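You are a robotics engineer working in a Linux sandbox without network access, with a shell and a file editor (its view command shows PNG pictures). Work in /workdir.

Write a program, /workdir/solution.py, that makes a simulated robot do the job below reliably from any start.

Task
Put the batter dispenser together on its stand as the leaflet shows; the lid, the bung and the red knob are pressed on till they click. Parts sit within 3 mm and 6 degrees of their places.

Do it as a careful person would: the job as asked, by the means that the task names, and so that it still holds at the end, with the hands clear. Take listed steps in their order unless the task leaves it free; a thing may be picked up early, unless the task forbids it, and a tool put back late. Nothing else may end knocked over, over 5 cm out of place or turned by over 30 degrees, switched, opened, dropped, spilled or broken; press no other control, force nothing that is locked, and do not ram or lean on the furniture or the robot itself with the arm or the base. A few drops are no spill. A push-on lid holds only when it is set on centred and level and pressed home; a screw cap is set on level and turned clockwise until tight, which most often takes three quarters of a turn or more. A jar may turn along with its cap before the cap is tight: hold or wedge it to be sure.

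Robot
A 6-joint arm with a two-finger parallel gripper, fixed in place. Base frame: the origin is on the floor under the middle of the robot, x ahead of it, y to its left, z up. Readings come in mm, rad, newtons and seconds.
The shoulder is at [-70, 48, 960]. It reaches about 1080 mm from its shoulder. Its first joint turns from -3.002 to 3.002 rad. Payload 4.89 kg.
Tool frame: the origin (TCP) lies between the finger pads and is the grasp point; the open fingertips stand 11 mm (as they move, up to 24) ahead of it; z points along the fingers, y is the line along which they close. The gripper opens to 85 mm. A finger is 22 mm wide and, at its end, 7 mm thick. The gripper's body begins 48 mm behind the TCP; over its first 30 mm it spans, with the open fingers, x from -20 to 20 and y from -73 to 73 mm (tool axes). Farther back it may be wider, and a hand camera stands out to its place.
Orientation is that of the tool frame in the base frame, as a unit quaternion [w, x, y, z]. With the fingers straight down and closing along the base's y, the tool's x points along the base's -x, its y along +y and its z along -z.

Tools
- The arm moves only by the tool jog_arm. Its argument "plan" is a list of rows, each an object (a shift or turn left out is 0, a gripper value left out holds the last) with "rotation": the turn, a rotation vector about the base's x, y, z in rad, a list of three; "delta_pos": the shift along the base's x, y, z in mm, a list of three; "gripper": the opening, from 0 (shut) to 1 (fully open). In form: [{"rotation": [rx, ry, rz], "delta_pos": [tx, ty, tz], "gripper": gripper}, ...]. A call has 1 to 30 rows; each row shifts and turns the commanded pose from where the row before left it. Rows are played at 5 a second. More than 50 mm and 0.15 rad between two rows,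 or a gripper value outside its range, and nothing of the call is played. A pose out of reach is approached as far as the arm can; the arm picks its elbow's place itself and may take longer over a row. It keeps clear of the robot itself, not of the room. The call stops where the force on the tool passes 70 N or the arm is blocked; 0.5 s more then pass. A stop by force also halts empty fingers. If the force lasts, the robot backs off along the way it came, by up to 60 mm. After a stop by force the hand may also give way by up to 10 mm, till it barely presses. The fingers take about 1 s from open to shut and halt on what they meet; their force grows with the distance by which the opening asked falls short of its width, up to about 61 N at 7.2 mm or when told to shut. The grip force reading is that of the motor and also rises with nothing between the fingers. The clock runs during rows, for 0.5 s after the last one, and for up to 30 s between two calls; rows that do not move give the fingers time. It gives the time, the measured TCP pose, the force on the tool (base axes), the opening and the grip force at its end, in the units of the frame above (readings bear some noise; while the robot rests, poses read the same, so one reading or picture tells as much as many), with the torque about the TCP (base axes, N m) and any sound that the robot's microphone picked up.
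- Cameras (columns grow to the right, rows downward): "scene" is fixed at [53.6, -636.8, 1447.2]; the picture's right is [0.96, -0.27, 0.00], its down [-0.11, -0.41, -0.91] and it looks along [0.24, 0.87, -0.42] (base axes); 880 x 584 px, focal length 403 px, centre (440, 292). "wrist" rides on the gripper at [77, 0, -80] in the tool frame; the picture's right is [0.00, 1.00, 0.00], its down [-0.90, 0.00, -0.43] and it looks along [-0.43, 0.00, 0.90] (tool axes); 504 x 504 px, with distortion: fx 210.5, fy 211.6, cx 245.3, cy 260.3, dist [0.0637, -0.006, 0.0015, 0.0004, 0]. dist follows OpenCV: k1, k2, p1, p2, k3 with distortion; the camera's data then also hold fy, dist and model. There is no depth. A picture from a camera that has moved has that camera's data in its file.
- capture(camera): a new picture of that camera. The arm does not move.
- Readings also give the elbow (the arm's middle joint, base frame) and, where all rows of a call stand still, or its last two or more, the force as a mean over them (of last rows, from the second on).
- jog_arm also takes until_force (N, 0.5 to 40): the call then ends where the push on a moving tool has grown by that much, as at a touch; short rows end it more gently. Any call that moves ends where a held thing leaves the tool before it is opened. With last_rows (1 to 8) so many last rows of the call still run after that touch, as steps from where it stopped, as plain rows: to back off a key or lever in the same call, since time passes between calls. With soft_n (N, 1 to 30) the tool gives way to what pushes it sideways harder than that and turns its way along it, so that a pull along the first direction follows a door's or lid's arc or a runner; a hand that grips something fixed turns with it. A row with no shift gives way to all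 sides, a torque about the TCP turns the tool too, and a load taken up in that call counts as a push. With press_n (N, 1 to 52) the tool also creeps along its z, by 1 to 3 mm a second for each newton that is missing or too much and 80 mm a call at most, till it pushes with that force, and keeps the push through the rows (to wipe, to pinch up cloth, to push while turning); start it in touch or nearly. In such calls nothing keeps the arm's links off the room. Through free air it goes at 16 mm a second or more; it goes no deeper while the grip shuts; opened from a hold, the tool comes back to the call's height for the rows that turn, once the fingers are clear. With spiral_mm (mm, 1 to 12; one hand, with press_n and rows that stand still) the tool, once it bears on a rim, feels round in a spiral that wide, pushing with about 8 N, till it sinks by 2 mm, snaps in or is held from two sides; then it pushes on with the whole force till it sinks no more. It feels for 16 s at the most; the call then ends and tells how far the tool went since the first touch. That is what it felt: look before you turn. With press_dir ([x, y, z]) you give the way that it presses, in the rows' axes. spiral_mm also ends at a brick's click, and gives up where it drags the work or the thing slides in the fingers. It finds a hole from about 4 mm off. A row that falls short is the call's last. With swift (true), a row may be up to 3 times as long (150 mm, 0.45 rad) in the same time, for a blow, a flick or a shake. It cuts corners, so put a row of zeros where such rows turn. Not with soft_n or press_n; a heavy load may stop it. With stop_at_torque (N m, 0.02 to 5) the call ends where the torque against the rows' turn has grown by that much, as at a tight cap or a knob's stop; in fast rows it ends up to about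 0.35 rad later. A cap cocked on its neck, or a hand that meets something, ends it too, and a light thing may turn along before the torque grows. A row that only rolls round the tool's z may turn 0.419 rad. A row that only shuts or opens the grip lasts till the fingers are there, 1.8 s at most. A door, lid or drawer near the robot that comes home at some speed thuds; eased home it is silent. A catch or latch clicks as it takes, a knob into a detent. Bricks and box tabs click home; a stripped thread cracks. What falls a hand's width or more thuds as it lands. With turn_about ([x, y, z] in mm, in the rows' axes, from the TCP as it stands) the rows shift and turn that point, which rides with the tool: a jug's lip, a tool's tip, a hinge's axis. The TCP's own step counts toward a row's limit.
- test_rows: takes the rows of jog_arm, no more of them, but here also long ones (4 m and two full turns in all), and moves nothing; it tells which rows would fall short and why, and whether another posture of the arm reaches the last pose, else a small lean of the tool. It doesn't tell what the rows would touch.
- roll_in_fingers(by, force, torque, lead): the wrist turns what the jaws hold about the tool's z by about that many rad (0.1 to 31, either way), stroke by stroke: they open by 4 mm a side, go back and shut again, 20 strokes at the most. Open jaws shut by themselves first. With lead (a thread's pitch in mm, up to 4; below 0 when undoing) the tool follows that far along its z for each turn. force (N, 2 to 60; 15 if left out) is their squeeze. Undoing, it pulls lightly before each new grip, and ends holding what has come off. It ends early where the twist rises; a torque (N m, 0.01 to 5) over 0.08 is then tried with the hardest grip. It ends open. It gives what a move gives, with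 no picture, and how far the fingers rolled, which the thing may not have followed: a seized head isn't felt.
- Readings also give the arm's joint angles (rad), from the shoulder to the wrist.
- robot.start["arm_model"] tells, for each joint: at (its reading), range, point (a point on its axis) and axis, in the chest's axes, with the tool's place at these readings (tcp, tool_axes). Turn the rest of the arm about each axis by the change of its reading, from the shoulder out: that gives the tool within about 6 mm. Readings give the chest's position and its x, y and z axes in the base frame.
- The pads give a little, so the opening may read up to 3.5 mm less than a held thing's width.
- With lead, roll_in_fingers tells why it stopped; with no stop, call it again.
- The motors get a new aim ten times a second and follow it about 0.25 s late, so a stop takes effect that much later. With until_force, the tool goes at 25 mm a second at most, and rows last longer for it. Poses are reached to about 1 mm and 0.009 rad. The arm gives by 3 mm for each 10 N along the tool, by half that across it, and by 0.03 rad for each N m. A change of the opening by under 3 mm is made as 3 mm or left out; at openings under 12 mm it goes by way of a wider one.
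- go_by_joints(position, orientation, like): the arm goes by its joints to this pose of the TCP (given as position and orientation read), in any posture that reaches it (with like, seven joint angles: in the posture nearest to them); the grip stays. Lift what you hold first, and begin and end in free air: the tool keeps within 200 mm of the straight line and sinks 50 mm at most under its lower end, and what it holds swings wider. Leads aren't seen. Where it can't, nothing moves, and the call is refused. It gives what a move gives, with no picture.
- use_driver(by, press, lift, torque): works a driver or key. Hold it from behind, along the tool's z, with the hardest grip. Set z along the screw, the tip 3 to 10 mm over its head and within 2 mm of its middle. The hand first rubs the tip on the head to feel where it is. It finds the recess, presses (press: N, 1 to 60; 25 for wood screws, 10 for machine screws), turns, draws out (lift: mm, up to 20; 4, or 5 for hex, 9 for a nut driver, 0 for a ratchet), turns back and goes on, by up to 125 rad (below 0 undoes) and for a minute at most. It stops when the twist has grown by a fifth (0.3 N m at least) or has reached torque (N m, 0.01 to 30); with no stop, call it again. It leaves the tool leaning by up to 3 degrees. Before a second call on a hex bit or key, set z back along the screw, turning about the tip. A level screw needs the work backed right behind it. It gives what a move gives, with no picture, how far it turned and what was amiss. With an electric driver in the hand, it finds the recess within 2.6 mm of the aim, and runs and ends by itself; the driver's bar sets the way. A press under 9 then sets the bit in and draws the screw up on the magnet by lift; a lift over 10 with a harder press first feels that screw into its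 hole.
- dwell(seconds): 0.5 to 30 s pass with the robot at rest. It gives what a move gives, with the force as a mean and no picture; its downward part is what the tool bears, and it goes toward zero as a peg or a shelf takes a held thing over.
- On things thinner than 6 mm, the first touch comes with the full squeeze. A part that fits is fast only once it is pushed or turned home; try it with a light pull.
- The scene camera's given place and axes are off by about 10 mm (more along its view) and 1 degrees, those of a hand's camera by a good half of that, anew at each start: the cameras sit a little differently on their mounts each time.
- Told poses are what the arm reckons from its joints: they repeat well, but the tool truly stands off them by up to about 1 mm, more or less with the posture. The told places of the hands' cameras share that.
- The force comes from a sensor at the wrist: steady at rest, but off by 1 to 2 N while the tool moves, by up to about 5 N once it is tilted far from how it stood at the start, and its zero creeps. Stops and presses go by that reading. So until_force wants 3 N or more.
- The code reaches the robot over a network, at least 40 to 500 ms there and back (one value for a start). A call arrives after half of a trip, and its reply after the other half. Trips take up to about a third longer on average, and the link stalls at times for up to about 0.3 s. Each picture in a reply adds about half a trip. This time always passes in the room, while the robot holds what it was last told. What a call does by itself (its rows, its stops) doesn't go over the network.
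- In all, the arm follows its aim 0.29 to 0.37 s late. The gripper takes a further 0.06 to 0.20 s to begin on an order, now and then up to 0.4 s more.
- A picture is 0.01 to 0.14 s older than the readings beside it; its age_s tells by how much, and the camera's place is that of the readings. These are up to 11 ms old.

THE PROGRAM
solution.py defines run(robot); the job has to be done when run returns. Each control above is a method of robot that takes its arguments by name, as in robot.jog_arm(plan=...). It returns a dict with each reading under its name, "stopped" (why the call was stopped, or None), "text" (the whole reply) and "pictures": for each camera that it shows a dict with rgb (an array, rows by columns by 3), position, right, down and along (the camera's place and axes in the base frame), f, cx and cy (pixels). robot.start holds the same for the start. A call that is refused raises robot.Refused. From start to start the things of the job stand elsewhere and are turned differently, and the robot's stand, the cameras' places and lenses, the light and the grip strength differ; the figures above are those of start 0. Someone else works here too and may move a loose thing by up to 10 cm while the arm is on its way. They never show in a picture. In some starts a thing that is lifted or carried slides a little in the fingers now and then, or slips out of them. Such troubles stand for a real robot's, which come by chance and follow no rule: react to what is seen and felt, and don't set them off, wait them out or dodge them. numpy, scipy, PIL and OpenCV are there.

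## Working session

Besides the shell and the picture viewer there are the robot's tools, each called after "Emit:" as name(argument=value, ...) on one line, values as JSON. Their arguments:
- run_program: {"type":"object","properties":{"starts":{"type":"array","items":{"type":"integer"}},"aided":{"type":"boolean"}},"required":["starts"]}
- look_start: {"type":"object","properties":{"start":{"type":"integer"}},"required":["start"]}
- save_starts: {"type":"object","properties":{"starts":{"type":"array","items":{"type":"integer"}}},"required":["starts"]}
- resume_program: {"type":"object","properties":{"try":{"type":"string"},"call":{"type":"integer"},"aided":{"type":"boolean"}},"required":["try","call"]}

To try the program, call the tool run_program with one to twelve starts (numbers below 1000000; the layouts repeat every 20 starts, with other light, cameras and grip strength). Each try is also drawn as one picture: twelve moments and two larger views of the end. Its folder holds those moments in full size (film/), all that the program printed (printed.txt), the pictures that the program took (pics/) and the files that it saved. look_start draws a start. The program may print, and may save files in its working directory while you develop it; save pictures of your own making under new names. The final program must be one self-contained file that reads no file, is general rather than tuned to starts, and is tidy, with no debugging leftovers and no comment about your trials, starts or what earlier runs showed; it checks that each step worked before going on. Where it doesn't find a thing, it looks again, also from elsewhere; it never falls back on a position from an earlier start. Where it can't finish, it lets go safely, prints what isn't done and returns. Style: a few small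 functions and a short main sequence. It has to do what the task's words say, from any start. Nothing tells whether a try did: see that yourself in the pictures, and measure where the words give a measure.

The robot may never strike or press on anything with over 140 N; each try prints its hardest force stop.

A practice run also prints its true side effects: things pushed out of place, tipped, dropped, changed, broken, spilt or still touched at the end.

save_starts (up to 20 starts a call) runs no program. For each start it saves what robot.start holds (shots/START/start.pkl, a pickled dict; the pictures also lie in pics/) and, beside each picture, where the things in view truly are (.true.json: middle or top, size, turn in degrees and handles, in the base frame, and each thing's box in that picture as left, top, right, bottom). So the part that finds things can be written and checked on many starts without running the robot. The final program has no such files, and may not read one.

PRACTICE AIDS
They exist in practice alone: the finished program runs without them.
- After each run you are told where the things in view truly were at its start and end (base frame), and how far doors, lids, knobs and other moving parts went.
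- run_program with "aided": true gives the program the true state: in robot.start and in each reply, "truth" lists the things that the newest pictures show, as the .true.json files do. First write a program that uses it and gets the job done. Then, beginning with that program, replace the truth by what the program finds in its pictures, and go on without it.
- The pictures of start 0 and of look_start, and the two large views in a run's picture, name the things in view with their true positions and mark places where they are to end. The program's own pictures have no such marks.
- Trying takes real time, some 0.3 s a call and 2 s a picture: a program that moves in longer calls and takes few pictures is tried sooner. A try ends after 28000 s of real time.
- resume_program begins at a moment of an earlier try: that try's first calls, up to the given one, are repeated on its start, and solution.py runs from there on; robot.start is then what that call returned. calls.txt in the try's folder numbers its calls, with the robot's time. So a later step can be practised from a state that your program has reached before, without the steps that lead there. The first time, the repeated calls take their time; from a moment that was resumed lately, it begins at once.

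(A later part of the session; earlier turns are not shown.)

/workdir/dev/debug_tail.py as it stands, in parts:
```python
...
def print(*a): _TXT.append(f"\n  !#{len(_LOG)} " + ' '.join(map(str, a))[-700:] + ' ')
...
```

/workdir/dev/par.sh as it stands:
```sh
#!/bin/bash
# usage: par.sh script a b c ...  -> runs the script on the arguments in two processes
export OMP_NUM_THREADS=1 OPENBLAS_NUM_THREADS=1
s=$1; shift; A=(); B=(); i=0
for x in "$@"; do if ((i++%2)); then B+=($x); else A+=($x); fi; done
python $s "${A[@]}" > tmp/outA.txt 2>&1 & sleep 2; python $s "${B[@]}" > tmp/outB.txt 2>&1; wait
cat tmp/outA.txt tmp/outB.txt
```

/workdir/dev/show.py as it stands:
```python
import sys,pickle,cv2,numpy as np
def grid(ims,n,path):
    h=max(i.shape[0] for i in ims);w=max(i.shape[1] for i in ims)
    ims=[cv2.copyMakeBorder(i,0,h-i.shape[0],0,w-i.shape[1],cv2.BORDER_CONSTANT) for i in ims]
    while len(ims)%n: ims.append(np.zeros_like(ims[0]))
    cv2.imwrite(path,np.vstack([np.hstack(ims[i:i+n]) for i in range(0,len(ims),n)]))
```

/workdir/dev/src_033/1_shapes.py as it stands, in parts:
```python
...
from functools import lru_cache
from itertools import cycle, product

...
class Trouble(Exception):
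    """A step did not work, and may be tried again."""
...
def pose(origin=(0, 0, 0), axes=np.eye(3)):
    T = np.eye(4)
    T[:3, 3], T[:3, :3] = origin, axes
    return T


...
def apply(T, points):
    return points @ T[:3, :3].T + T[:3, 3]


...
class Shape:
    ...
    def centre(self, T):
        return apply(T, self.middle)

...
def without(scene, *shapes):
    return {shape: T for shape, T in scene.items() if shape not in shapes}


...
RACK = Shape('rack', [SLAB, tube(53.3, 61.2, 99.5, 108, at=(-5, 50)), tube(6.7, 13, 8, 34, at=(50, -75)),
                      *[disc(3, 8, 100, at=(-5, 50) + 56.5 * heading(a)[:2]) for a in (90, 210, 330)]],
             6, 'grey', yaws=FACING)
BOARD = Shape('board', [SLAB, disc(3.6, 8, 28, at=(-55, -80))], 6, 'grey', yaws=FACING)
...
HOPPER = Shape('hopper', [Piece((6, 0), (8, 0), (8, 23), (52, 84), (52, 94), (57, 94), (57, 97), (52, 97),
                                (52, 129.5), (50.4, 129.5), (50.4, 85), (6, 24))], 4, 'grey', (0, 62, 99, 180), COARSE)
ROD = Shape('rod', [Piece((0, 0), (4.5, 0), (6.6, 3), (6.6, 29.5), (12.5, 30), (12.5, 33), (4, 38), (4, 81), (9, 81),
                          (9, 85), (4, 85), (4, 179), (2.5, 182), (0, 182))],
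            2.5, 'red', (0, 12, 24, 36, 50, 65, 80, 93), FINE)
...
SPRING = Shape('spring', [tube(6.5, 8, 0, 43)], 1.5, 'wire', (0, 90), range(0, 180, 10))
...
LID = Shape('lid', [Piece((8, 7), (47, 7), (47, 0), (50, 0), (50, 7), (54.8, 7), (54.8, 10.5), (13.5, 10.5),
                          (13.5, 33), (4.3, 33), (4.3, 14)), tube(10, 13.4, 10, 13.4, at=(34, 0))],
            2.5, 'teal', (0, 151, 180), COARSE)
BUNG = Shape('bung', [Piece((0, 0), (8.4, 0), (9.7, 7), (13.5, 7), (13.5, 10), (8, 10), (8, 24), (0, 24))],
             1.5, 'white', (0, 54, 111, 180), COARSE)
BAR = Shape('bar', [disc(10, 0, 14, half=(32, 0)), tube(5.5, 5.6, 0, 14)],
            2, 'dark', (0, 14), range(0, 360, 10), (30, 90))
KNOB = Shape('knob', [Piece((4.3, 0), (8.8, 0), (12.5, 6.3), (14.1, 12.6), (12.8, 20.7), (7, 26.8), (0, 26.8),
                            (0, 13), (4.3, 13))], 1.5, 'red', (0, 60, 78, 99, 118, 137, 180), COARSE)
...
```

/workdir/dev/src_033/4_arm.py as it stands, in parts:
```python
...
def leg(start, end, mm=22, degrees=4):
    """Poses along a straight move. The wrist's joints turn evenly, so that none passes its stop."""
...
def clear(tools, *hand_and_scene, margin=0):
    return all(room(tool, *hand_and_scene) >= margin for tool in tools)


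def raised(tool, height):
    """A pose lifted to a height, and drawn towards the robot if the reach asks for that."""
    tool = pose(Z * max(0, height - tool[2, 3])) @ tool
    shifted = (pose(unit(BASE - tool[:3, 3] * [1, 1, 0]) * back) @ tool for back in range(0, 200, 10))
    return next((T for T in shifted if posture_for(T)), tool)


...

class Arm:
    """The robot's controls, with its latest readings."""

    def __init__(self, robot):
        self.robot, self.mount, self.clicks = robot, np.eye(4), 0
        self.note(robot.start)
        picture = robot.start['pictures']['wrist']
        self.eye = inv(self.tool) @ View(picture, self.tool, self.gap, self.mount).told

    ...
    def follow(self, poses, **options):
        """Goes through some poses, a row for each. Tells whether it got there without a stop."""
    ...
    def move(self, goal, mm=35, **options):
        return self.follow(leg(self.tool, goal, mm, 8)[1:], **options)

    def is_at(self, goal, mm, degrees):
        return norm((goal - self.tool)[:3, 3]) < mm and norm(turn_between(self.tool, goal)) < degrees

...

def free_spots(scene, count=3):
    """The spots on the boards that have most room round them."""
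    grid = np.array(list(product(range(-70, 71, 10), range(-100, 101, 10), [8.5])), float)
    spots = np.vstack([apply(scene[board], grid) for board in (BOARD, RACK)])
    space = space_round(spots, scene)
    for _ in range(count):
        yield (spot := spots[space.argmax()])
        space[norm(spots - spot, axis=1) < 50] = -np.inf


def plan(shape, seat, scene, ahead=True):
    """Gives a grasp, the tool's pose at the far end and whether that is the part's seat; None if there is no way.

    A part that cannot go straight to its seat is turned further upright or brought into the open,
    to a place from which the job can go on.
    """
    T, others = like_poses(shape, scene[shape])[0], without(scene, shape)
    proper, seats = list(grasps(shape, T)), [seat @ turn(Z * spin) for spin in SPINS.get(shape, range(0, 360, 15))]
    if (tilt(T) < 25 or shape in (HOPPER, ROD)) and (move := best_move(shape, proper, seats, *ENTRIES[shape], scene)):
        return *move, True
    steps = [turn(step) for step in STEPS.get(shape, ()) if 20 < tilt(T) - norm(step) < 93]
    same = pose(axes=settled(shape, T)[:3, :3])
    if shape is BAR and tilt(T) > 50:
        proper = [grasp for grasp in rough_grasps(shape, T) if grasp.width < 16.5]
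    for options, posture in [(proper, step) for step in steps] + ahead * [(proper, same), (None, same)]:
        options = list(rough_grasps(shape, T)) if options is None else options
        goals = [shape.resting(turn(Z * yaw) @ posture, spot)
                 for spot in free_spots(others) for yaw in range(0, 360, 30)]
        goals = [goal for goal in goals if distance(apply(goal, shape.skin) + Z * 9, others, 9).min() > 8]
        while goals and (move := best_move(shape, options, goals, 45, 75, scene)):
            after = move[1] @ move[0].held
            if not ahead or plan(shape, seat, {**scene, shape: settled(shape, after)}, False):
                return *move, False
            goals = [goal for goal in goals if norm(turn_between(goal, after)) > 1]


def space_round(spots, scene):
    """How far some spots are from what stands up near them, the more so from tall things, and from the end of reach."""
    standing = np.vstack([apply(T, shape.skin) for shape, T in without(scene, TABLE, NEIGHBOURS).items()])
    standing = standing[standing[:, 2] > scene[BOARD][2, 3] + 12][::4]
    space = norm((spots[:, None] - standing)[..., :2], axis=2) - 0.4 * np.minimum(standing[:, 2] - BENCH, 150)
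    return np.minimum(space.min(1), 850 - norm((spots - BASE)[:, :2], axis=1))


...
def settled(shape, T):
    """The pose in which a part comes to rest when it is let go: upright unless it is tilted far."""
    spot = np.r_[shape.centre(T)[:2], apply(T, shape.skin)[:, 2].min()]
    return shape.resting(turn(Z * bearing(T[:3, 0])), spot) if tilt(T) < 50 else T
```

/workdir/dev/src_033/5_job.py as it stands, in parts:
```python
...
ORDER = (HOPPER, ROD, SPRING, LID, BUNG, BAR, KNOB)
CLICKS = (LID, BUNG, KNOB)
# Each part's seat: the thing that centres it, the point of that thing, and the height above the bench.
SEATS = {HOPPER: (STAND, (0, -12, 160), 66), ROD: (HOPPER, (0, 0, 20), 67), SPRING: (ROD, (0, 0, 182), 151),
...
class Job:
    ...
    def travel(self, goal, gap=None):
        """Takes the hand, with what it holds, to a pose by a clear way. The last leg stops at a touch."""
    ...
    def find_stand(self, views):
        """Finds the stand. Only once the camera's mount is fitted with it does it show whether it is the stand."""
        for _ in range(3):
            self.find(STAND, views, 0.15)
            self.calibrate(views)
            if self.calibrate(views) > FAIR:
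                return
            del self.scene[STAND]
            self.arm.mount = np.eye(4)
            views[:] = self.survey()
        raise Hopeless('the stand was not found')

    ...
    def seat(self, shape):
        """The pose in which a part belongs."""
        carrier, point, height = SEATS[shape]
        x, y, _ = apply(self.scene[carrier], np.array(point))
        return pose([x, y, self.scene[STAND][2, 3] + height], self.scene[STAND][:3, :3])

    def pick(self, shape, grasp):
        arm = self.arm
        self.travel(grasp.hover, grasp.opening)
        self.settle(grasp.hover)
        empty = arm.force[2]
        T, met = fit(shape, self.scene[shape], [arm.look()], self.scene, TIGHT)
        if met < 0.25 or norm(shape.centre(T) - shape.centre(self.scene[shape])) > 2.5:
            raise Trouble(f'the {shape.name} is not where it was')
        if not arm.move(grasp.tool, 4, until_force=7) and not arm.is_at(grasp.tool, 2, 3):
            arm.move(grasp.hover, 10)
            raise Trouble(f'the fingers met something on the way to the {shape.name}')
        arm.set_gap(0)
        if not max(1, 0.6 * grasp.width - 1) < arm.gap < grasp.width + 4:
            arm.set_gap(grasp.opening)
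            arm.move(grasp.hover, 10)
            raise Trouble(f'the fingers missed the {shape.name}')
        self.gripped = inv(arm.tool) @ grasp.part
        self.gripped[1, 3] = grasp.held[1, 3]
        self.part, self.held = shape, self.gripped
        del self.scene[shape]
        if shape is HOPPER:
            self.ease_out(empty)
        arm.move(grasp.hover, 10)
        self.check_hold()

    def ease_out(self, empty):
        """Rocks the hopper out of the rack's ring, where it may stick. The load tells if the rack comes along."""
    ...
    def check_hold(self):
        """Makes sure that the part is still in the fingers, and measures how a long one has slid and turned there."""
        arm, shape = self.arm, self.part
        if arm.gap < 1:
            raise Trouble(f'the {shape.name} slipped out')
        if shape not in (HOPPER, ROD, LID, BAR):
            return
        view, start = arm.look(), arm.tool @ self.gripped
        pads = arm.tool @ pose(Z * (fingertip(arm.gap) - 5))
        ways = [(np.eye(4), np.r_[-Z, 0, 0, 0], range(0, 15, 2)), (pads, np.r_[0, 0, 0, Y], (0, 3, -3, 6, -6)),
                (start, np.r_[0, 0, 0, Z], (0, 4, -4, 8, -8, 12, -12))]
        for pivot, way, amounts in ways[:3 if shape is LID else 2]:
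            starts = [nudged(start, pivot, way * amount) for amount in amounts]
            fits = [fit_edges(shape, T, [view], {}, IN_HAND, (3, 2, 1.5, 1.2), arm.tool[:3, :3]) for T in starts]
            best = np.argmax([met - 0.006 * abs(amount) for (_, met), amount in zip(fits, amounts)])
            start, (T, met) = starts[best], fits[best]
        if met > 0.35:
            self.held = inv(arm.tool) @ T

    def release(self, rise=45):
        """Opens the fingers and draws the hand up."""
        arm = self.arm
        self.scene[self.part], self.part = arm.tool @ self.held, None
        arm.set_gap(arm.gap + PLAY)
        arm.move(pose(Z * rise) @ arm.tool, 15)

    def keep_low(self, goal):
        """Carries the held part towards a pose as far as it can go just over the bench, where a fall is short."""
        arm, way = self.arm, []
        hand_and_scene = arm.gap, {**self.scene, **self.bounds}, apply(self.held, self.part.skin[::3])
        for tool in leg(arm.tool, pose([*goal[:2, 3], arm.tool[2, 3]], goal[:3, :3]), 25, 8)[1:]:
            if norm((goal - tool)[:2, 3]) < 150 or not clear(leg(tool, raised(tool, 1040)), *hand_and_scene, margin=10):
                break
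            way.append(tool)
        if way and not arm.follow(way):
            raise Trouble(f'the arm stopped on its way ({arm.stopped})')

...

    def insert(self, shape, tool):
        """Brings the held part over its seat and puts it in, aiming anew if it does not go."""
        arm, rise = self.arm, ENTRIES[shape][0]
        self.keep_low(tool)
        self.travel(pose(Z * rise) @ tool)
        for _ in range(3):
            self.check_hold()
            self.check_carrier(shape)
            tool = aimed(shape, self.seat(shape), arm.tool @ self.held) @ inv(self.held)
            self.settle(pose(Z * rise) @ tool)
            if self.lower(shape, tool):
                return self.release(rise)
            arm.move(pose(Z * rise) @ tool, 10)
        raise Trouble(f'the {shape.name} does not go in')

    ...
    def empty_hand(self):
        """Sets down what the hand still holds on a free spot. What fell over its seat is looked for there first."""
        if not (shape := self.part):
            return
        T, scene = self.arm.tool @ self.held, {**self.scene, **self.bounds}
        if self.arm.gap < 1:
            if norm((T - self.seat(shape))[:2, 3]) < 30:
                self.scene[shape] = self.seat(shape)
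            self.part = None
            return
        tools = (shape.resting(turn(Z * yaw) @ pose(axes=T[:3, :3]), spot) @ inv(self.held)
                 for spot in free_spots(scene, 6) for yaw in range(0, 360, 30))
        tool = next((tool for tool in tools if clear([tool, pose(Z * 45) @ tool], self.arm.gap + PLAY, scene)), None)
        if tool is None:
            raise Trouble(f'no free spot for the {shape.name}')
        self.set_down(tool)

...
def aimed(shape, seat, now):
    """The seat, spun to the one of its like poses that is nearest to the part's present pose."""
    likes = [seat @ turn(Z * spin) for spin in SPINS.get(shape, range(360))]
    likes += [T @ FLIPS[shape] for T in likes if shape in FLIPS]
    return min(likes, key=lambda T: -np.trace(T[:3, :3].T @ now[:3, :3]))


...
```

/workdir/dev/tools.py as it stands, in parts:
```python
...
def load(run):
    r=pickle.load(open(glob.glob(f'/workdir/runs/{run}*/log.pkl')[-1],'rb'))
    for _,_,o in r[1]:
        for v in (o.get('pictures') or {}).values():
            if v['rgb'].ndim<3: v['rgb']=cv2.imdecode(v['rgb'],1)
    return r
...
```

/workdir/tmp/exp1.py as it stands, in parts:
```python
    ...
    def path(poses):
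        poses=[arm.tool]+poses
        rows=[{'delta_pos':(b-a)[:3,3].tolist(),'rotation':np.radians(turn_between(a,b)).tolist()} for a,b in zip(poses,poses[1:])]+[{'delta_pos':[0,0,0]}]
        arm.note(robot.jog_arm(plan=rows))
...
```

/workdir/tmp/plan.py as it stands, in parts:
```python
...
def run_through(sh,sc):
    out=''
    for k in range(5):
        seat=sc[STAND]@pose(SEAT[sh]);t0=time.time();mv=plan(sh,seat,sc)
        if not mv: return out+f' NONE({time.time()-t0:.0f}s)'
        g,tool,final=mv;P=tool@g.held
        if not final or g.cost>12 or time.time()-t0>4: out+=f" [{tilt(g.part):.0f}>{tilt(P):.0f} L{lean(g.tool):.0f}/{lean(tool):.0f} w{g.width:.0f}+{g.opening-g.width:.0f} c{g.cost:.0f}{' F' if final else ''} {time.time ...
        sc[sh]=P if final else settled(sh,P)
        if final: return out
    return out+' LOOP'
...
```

View /workdir/runs/033_start241/film.png

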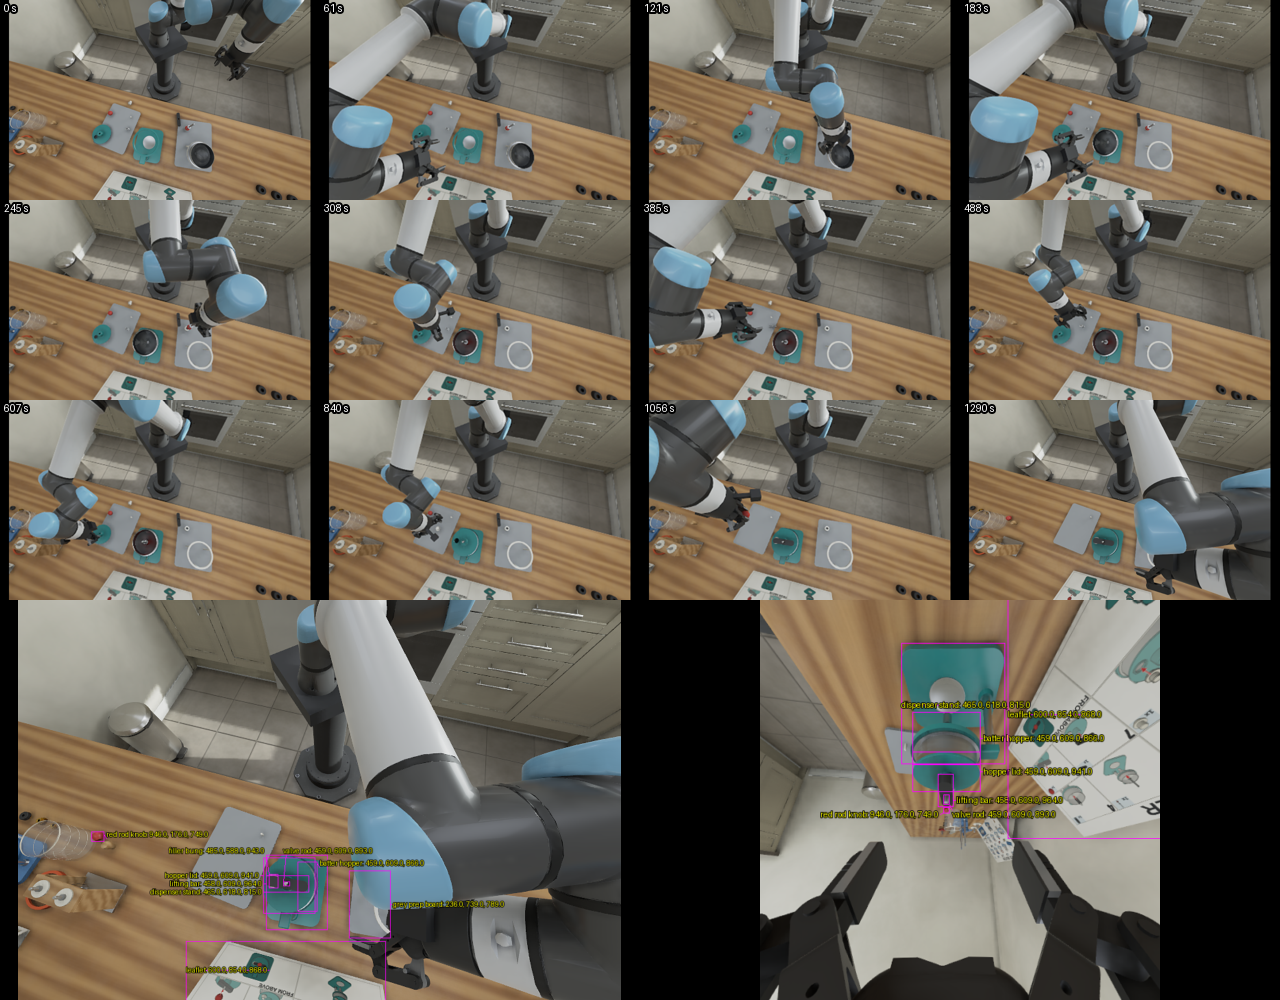

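```bash
cd /workdir; cat > tmp/c.py <<'E'
import sys,glob,json;sys.path.insert(0,'dev')
import cv2,numpy as np
from show import grid
ims=[]
for r,a,b in ((234,-52,-42),(241,-56,-41)):
    F=sorted(glob.glob(f'runs/033_start{r}/pics/*_wrist.png'))
    for f in F[a:b]:
        j=json.load(open(f[:-3]+'json'));im=cv2.resize(cv2.imread(f),(250,250));cv2.putText(im,f"{r} {f[-13:-10]} z{j['position'][2]:.0f}",(3,14),0,.5,(0,255,255));ims.append(im)
grid(ims,5,'tmp/o.png')
E
python tmp/c.py
```

```text
(no output)
```

View /workdir/tmp/o.png

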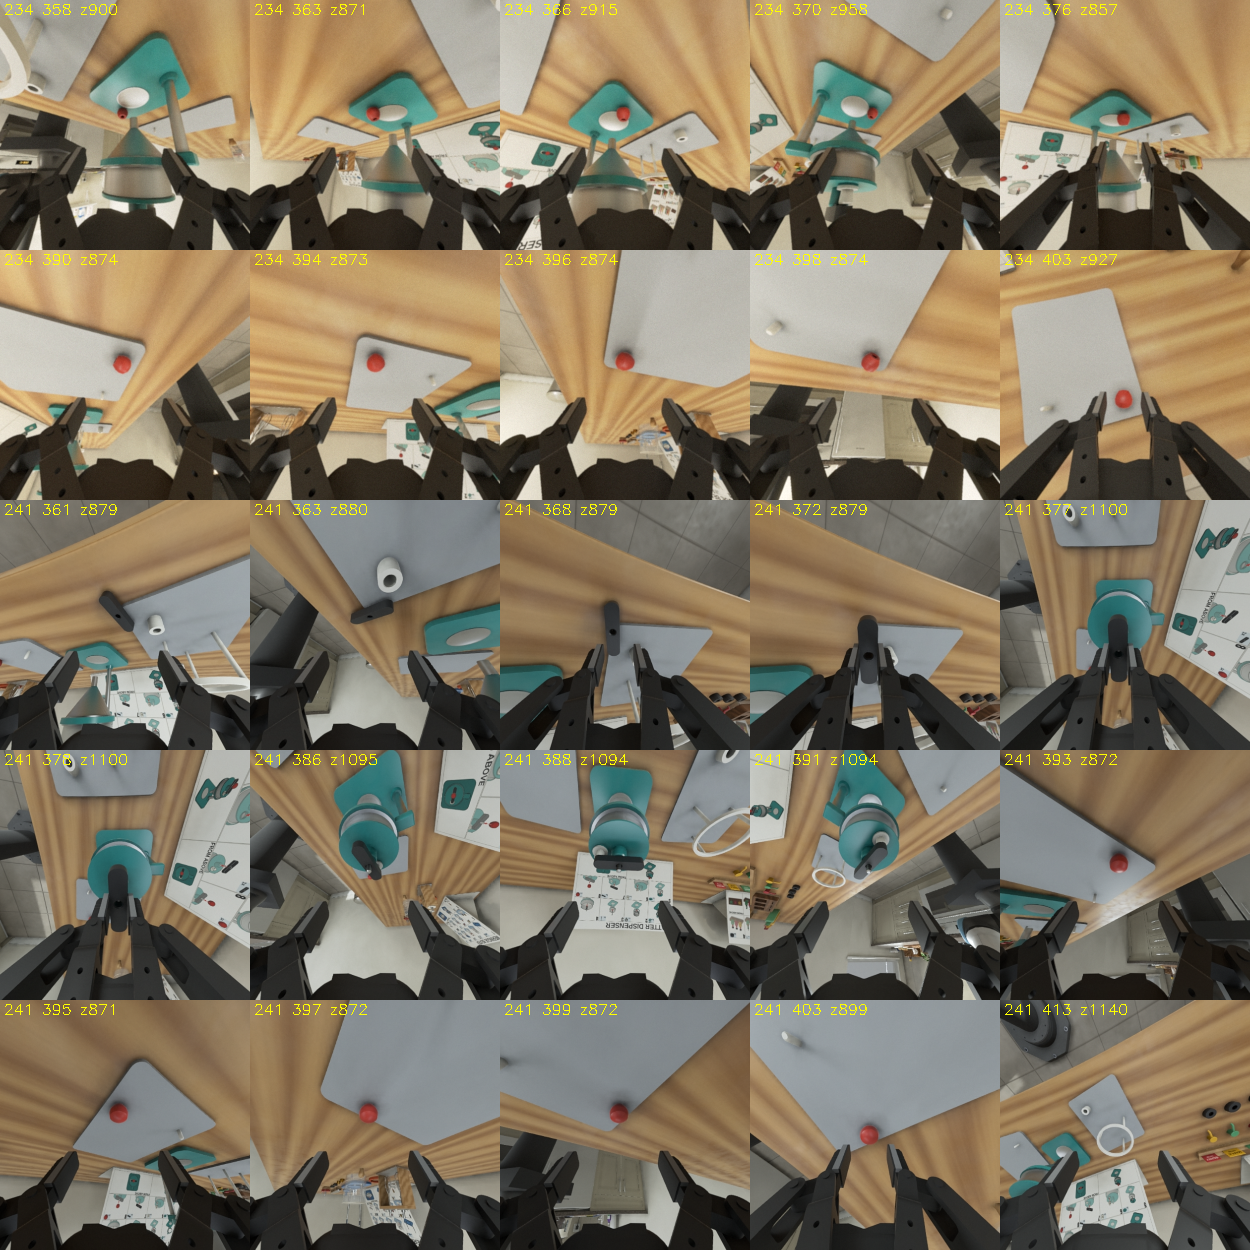

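```bash
cd /workdir; cat > tmp/c.py <<'E'
from cases import *
for d in sys.argv[1:]:
    try: st,LOG,EV=load(d.split('/')[-1])
    except Exception: continue
    for i,(n,k,o) in enumerate(LOG):
        if 'left the tool' in (o.get('stopped') or ''):
            e=[e for e in EV if e['name']=='pick' and e['n0']<=i][-1];nm=e['shape']
            if nm not in('knob','bung','spring'): continue
            B=e['bounds']['neighbours'];p=apply(inv(B),np.array(o['position']))
            tr=[x for l in LOG[i+3:i+14] for x in l[2].get('truth',[]) if x['name'].split()[-1]==nm and 'crank' not in x['name']]
            q=apply(inv(B),np.array(tr[-1]['centre'])) if tr else None
            print(nm,d[-3:],'from',p.round().astype(int),'went',None if q is None else ('FLOOR' if q[2]<-100 else round(norm((q-p)[:2]))))
E
dev/par.sh tmp/c.py runs/02[2-9]* runs/03[0-2]* | sort
```

```text
bung 224 from [ 190 -147  104] went FLOOR
spring 204 from [-179 -101  108] went 60
spring 214 from [146  66 237] went 57
spring 214 from [159  28  73] went 193
```

```bash
cd /workdir; cat > dev/edit.py <<'E'
def edit(f,*pairs):
    s=open(f).read()
    for a,b in pairs:
        assert s.count(a)==1,(f,a,s.count(a))
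        s=s.replace(a,b)
    open(f,'w').write(s)
def between(f,a,b,new):
    s=open(f).read();i=s.index(a);j=s.index(b,i);open(f,'w').write(s[:i]+new+s[j:])
E
python - <<'E'
import sys;sys.path.insert(0,'dev')
from edit import *
edit('dev/src/1_shapes.py',("from itertools import cycle, product","from itertools import cycle, product, takewhile"))
f='dev/src/4_arm.py'
edit(f,("class Arm:",'''def low_way(start, end, short, gap, scene, load):
    """Poses that take a load just over the boards, where a fall is short, till it is near the end or can go no further."""
    def fine(tool):
        return norm((end - tool)[:2, 3]) >= short and clear(leg(tool, raised(tool, 1040)), gap, scene, load, margin=7)

    tools = leg(start, pose([*end[:2, 3], start[2, 3]], end[:3, :3]), 16, 6)
    bottoms = np.array([apply(tool, load)[:, 2].min() for tool in tools]) - scene[BOARD][2, 3] - 8
    ways = [takewhile(fine, (pose(Z * lift) @ tool for tool, lift in zip(tools, max(height, bottoms[0]) - bottoms)))
            for height in (10, 30, 50)]
    return max(map(list, ways), key=len)


class Arm:'''),
("for spot in free_spots(others) for yaw","for spot in free_spots(others, T[:3, 3]) for yaw"))
between(f,"def free_spots","def plan(",'''def free_spots(scene, point, count=3):
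    """The spots on the boards that have most room round them, and are far from the edges and near to a point."""
    grid = np.array(list(product(range(-70, 71, 10), range(-100, 101, 10), [8.5])), float)
    spots = np.vstack([apply(scene[board], grid) for board in (BOARD, RACK)])
    outlying = np.tile(norm(grid[:, :2] - np.clip(grid[:, :2], -40, (40, 70)), axis=1), 2)
    space = np.minimum(space_round(spots, scene), 80) - 0.5 * outlying - 0.1 * norm(spots - point, axis=1)
    for _ in range(count):
        yield (spot := spots[space.argmax()])
        space[norm(spots - spot, axis=1) < 50] = -np.inf


''')
f='dev/src/5_job.py'
between(f,"    def keep_low","    def insert",'''    def keep_low(self, goal, short):
        """Carries the held part towards a pose as far as it can stay low. Tells whether it is over that pose."""
        arm, load = self.arm, apply(self.held, self.part.skin[::3])
        way = low_way(arm.tool, goal, short, arm.gap, {**self.scene, **self.bounds}, load)
        if way and not arm.follow(leg(arm.tool, way[0], 10)[1:] + way[1:]):
            raise Trouble(f'the arm stopped on its way ({arm.stopped})')
        return arm.is_at(pose(Z * (arm.tool - goal)[2, 3]) @ goal, 5, 3)

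    def set_down(self, tool):
        """Puts the held part down on a board."""
        shape = self.part
        if not self.keep_low(tool, 0):
            self.travel(pose(Z * 45) @ tool)
        self.check_hold()
        lowest = apply(tool @ self.held, shape.skin)[:, 2].min() - self.scene[BOARD][2, 3] - 8
        self.arm.move(pose(Z * (8 - lowest)) @ tool, 10, until_force=6)
        self.arm.move(pose(Z * (-1.5 - lowest)) @ tool, 1.5, until_force=3.5)
        self.release()
        self.scene[shape] = settled(shape, self.scene[shape])

''')
edit(f,("self.keep_low(tool)\n","self.keep_low(tool, 150)\n"),("free_spots(scene, 6)","free_spots(scene, T[:3, 3], 6)"),
("""            self.ease_out(empty)
        arm.move(grasp.hover, 10)
""","""            self.ease_out(empty)
        open_above = norm((grasp.hover - grasp.tool)[:2, 3]) < 1
        arm.move(pose(Z * 9) @ arm.tool if shape in ROLLING and open_above else grasp.hover, 10)
"""),
("        if shape not in (HOPPER, ROD, LID, BAR):\n","        if shape in ROLLING:\n"),
("CLICKS = (LID, BUNG, KNOB)\n","CLICKS, ROLLING = (LID, BUNG, KNOB), (SPRING, BUNG, KNOB)\n"))
edit('tmp/plan.py',("""        sc[sh]=P if final""","""        if sh in ROLLING:
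            s0=pose(Z*9)@g.tool if norm((g.hover-g.tool)[:2,3])<1 else g.hover;ld=apply(g.held,sh.skin[::3]);w=low_way(s0,tool,150*final,g.width,without(sc,sh),ld)
            left=norm((tool-(w or [s0])[-1])[:2,3])
            if not final or left>175: out+=f"{{{apply((w or [s0])[-1],ld)[:,2].min()-743:.0f} left{left:.0f}"+('' if final else f" {sh.centre(inv(sc[BOARD])@P)[:2].round().astype(int).tolist()}")+'}'
        sc[sh]=P if final"""),(" w{g.width:.0f}+{g.opening-g.width:.0f} c{g.cost:.0f}",""))
E
timeout 560 dev/par.sh tmp/plan.py $(seq 0 19) | cut -c1-300
```

```text
0 bung [111>54 L50/7 5s]{63 left0 [60, -60]} [54>0 L30/24 1s]{9 left0 [50, -90]}
2 spring [90>0 L45/45 1s]{10 left0 [-30, 0]} knob [137>137 L16/16 1s]{35 left0 [20, 60]} [137>78 L30/29 1s]{10 left0 [-30, 50]} [78>0 L41/37 0s]{10 left0 [-30, 40]}{10 left178}
4 spring [90>0 L45/45 2s]{10 left0 [-70, 90]} bar [0>0 L45/45 1s] knob{30 left183}
6 bung [111>54 L30/27 1s]{10 left0 [40, -40]} [54>0 L24/30 1s]{10 left0 [-20, 10]}{10 left187} knob{30 left181}
8 bar [0>0 L0/0 8s]
10 bar [0>0 L30/30 9s] knob [180>99 L41/40 1s]{10 left0 [10, 70]} [99>15 L36/48 1s]{30 left0 [10, 60]}{10 left179}
12
14 bar [0>0 L16/16 F 4s]
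16
18 bung{50 left179}
1 bung [111>54 L30/27 1s]{10 left0 [-10, 0]} [54>0 L30/24 1s]{10 left0 [-10, 50]}
3 bung{50 left207} bar [0>0 L30/30 19s]
5 knob [114>114 L16/16 1s]{1 left155 [-40, 70]} [114>78 L16/20 0s]{10 left0 [-40, 60]} [78>0 L30/48 0s]{10 left0 [-10, 10]}
7 knob [78>0 L38/42 1s]{29 left0 [30, -40]}
9 knob [138>78 L30/30 0s]{10 left0 [-10, 10]} [78>0 L41/37 0s]{10 left0 [-10, 20]}
11
13 knob [99>15 L41/43 0s]{10 left0 [40, -40]}
15 knob [99>15 L41/43 0s]{31 left0 [30, -40]}
17 bung [111>54 L24/33 0s]{30 left0 [40, 60]} [54>0 L24/30 1s]{10 left0 [-10, 60]} knob [180>99 L41/40 1s]{30 left0 [0, 0]} [99>15 L41/43 0s]{10 left0 [0, 0]}
19 spring [90>0 L45/45 1s]{10 left0 [-40, 0]}{30 left176} knob{30 left180}
```

```bash
cd /workdir; cat > tmp/c.py <<'E'
import sys,glob,json;sys.path.insert(0,'dev')
import cv2,numpy as np
from show import grid
F=sorted(glob.glob(f'runs/033_start237/pics/*_wrist.png'));P=np.array([json.load(open(f[:-3]+'json'))['position'] for f in F])
k=[i for i in range(len(F)-2) if np.linalg.norm(P[i]-P[i+1])<3 and np.linalg.norm(P[i]-P[i+2])<3 and int(F[i+1][-13:-10])-int(F[i][-13:-10])>1][0]
ims=[]
for f in F[k-3:k+3]:
    im=cv2.imread(f);im=cv2.resize(im[190:370,155:335],(400,400),interpolation=cv2.INTER_CUBIC);cv2.putText(im,f[-13:-10],(3,14),0,.5,(0,255,255));ims.append(im)
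grid(ims,3,'tmp/o.png')
E
python tmp/c.py
```

```text
(no output)
```

View /workdir/tmp/o.png

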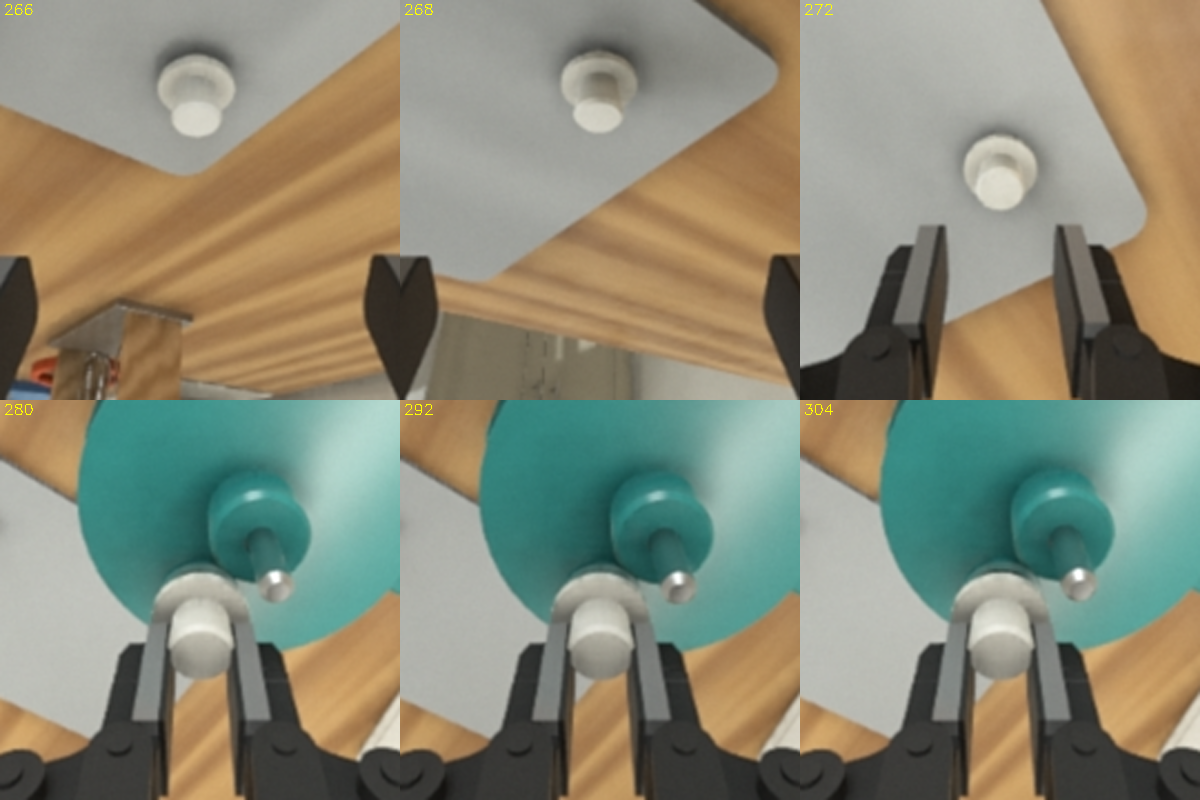

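```bash
cd /workdir; python - <<'E'
import sys;sys.path.insert(0,'dev')
from edit import *
edit('dev/src/5_job.py',("""puts it in, aiming anew if it does not go.""","""puts it in, aiming a little to each side if it does not go."""),
("""        for _ in range(3):
            self.check_hold()""","""        for aside in (0 * X, X, -X, Y, -Y):
            self.check_hold()"""),
("tool = aimed(shape, self.seat(shape), arm.tool @ self.held) @ inv(self.held)","tool = pose(1.2 * aside) @ aimed(shape, self.seat(shape), arm.tool @ self.held) @ inv(self.held)"))
edit('dev/src/4_arm.py',('''    """Poses that take a load just over the boards, where a fall is short, till it is near the end or can go no further."""''','''    """Poses that keep a load just over the boards, where a fall is short, till it is near the end or hemmed in."""'''))
E
awk 'length>120{print FILENAME":"FNR": "$0}' dev/src/*.py; dev/build.sh
```

```text
1423 solution.py
```

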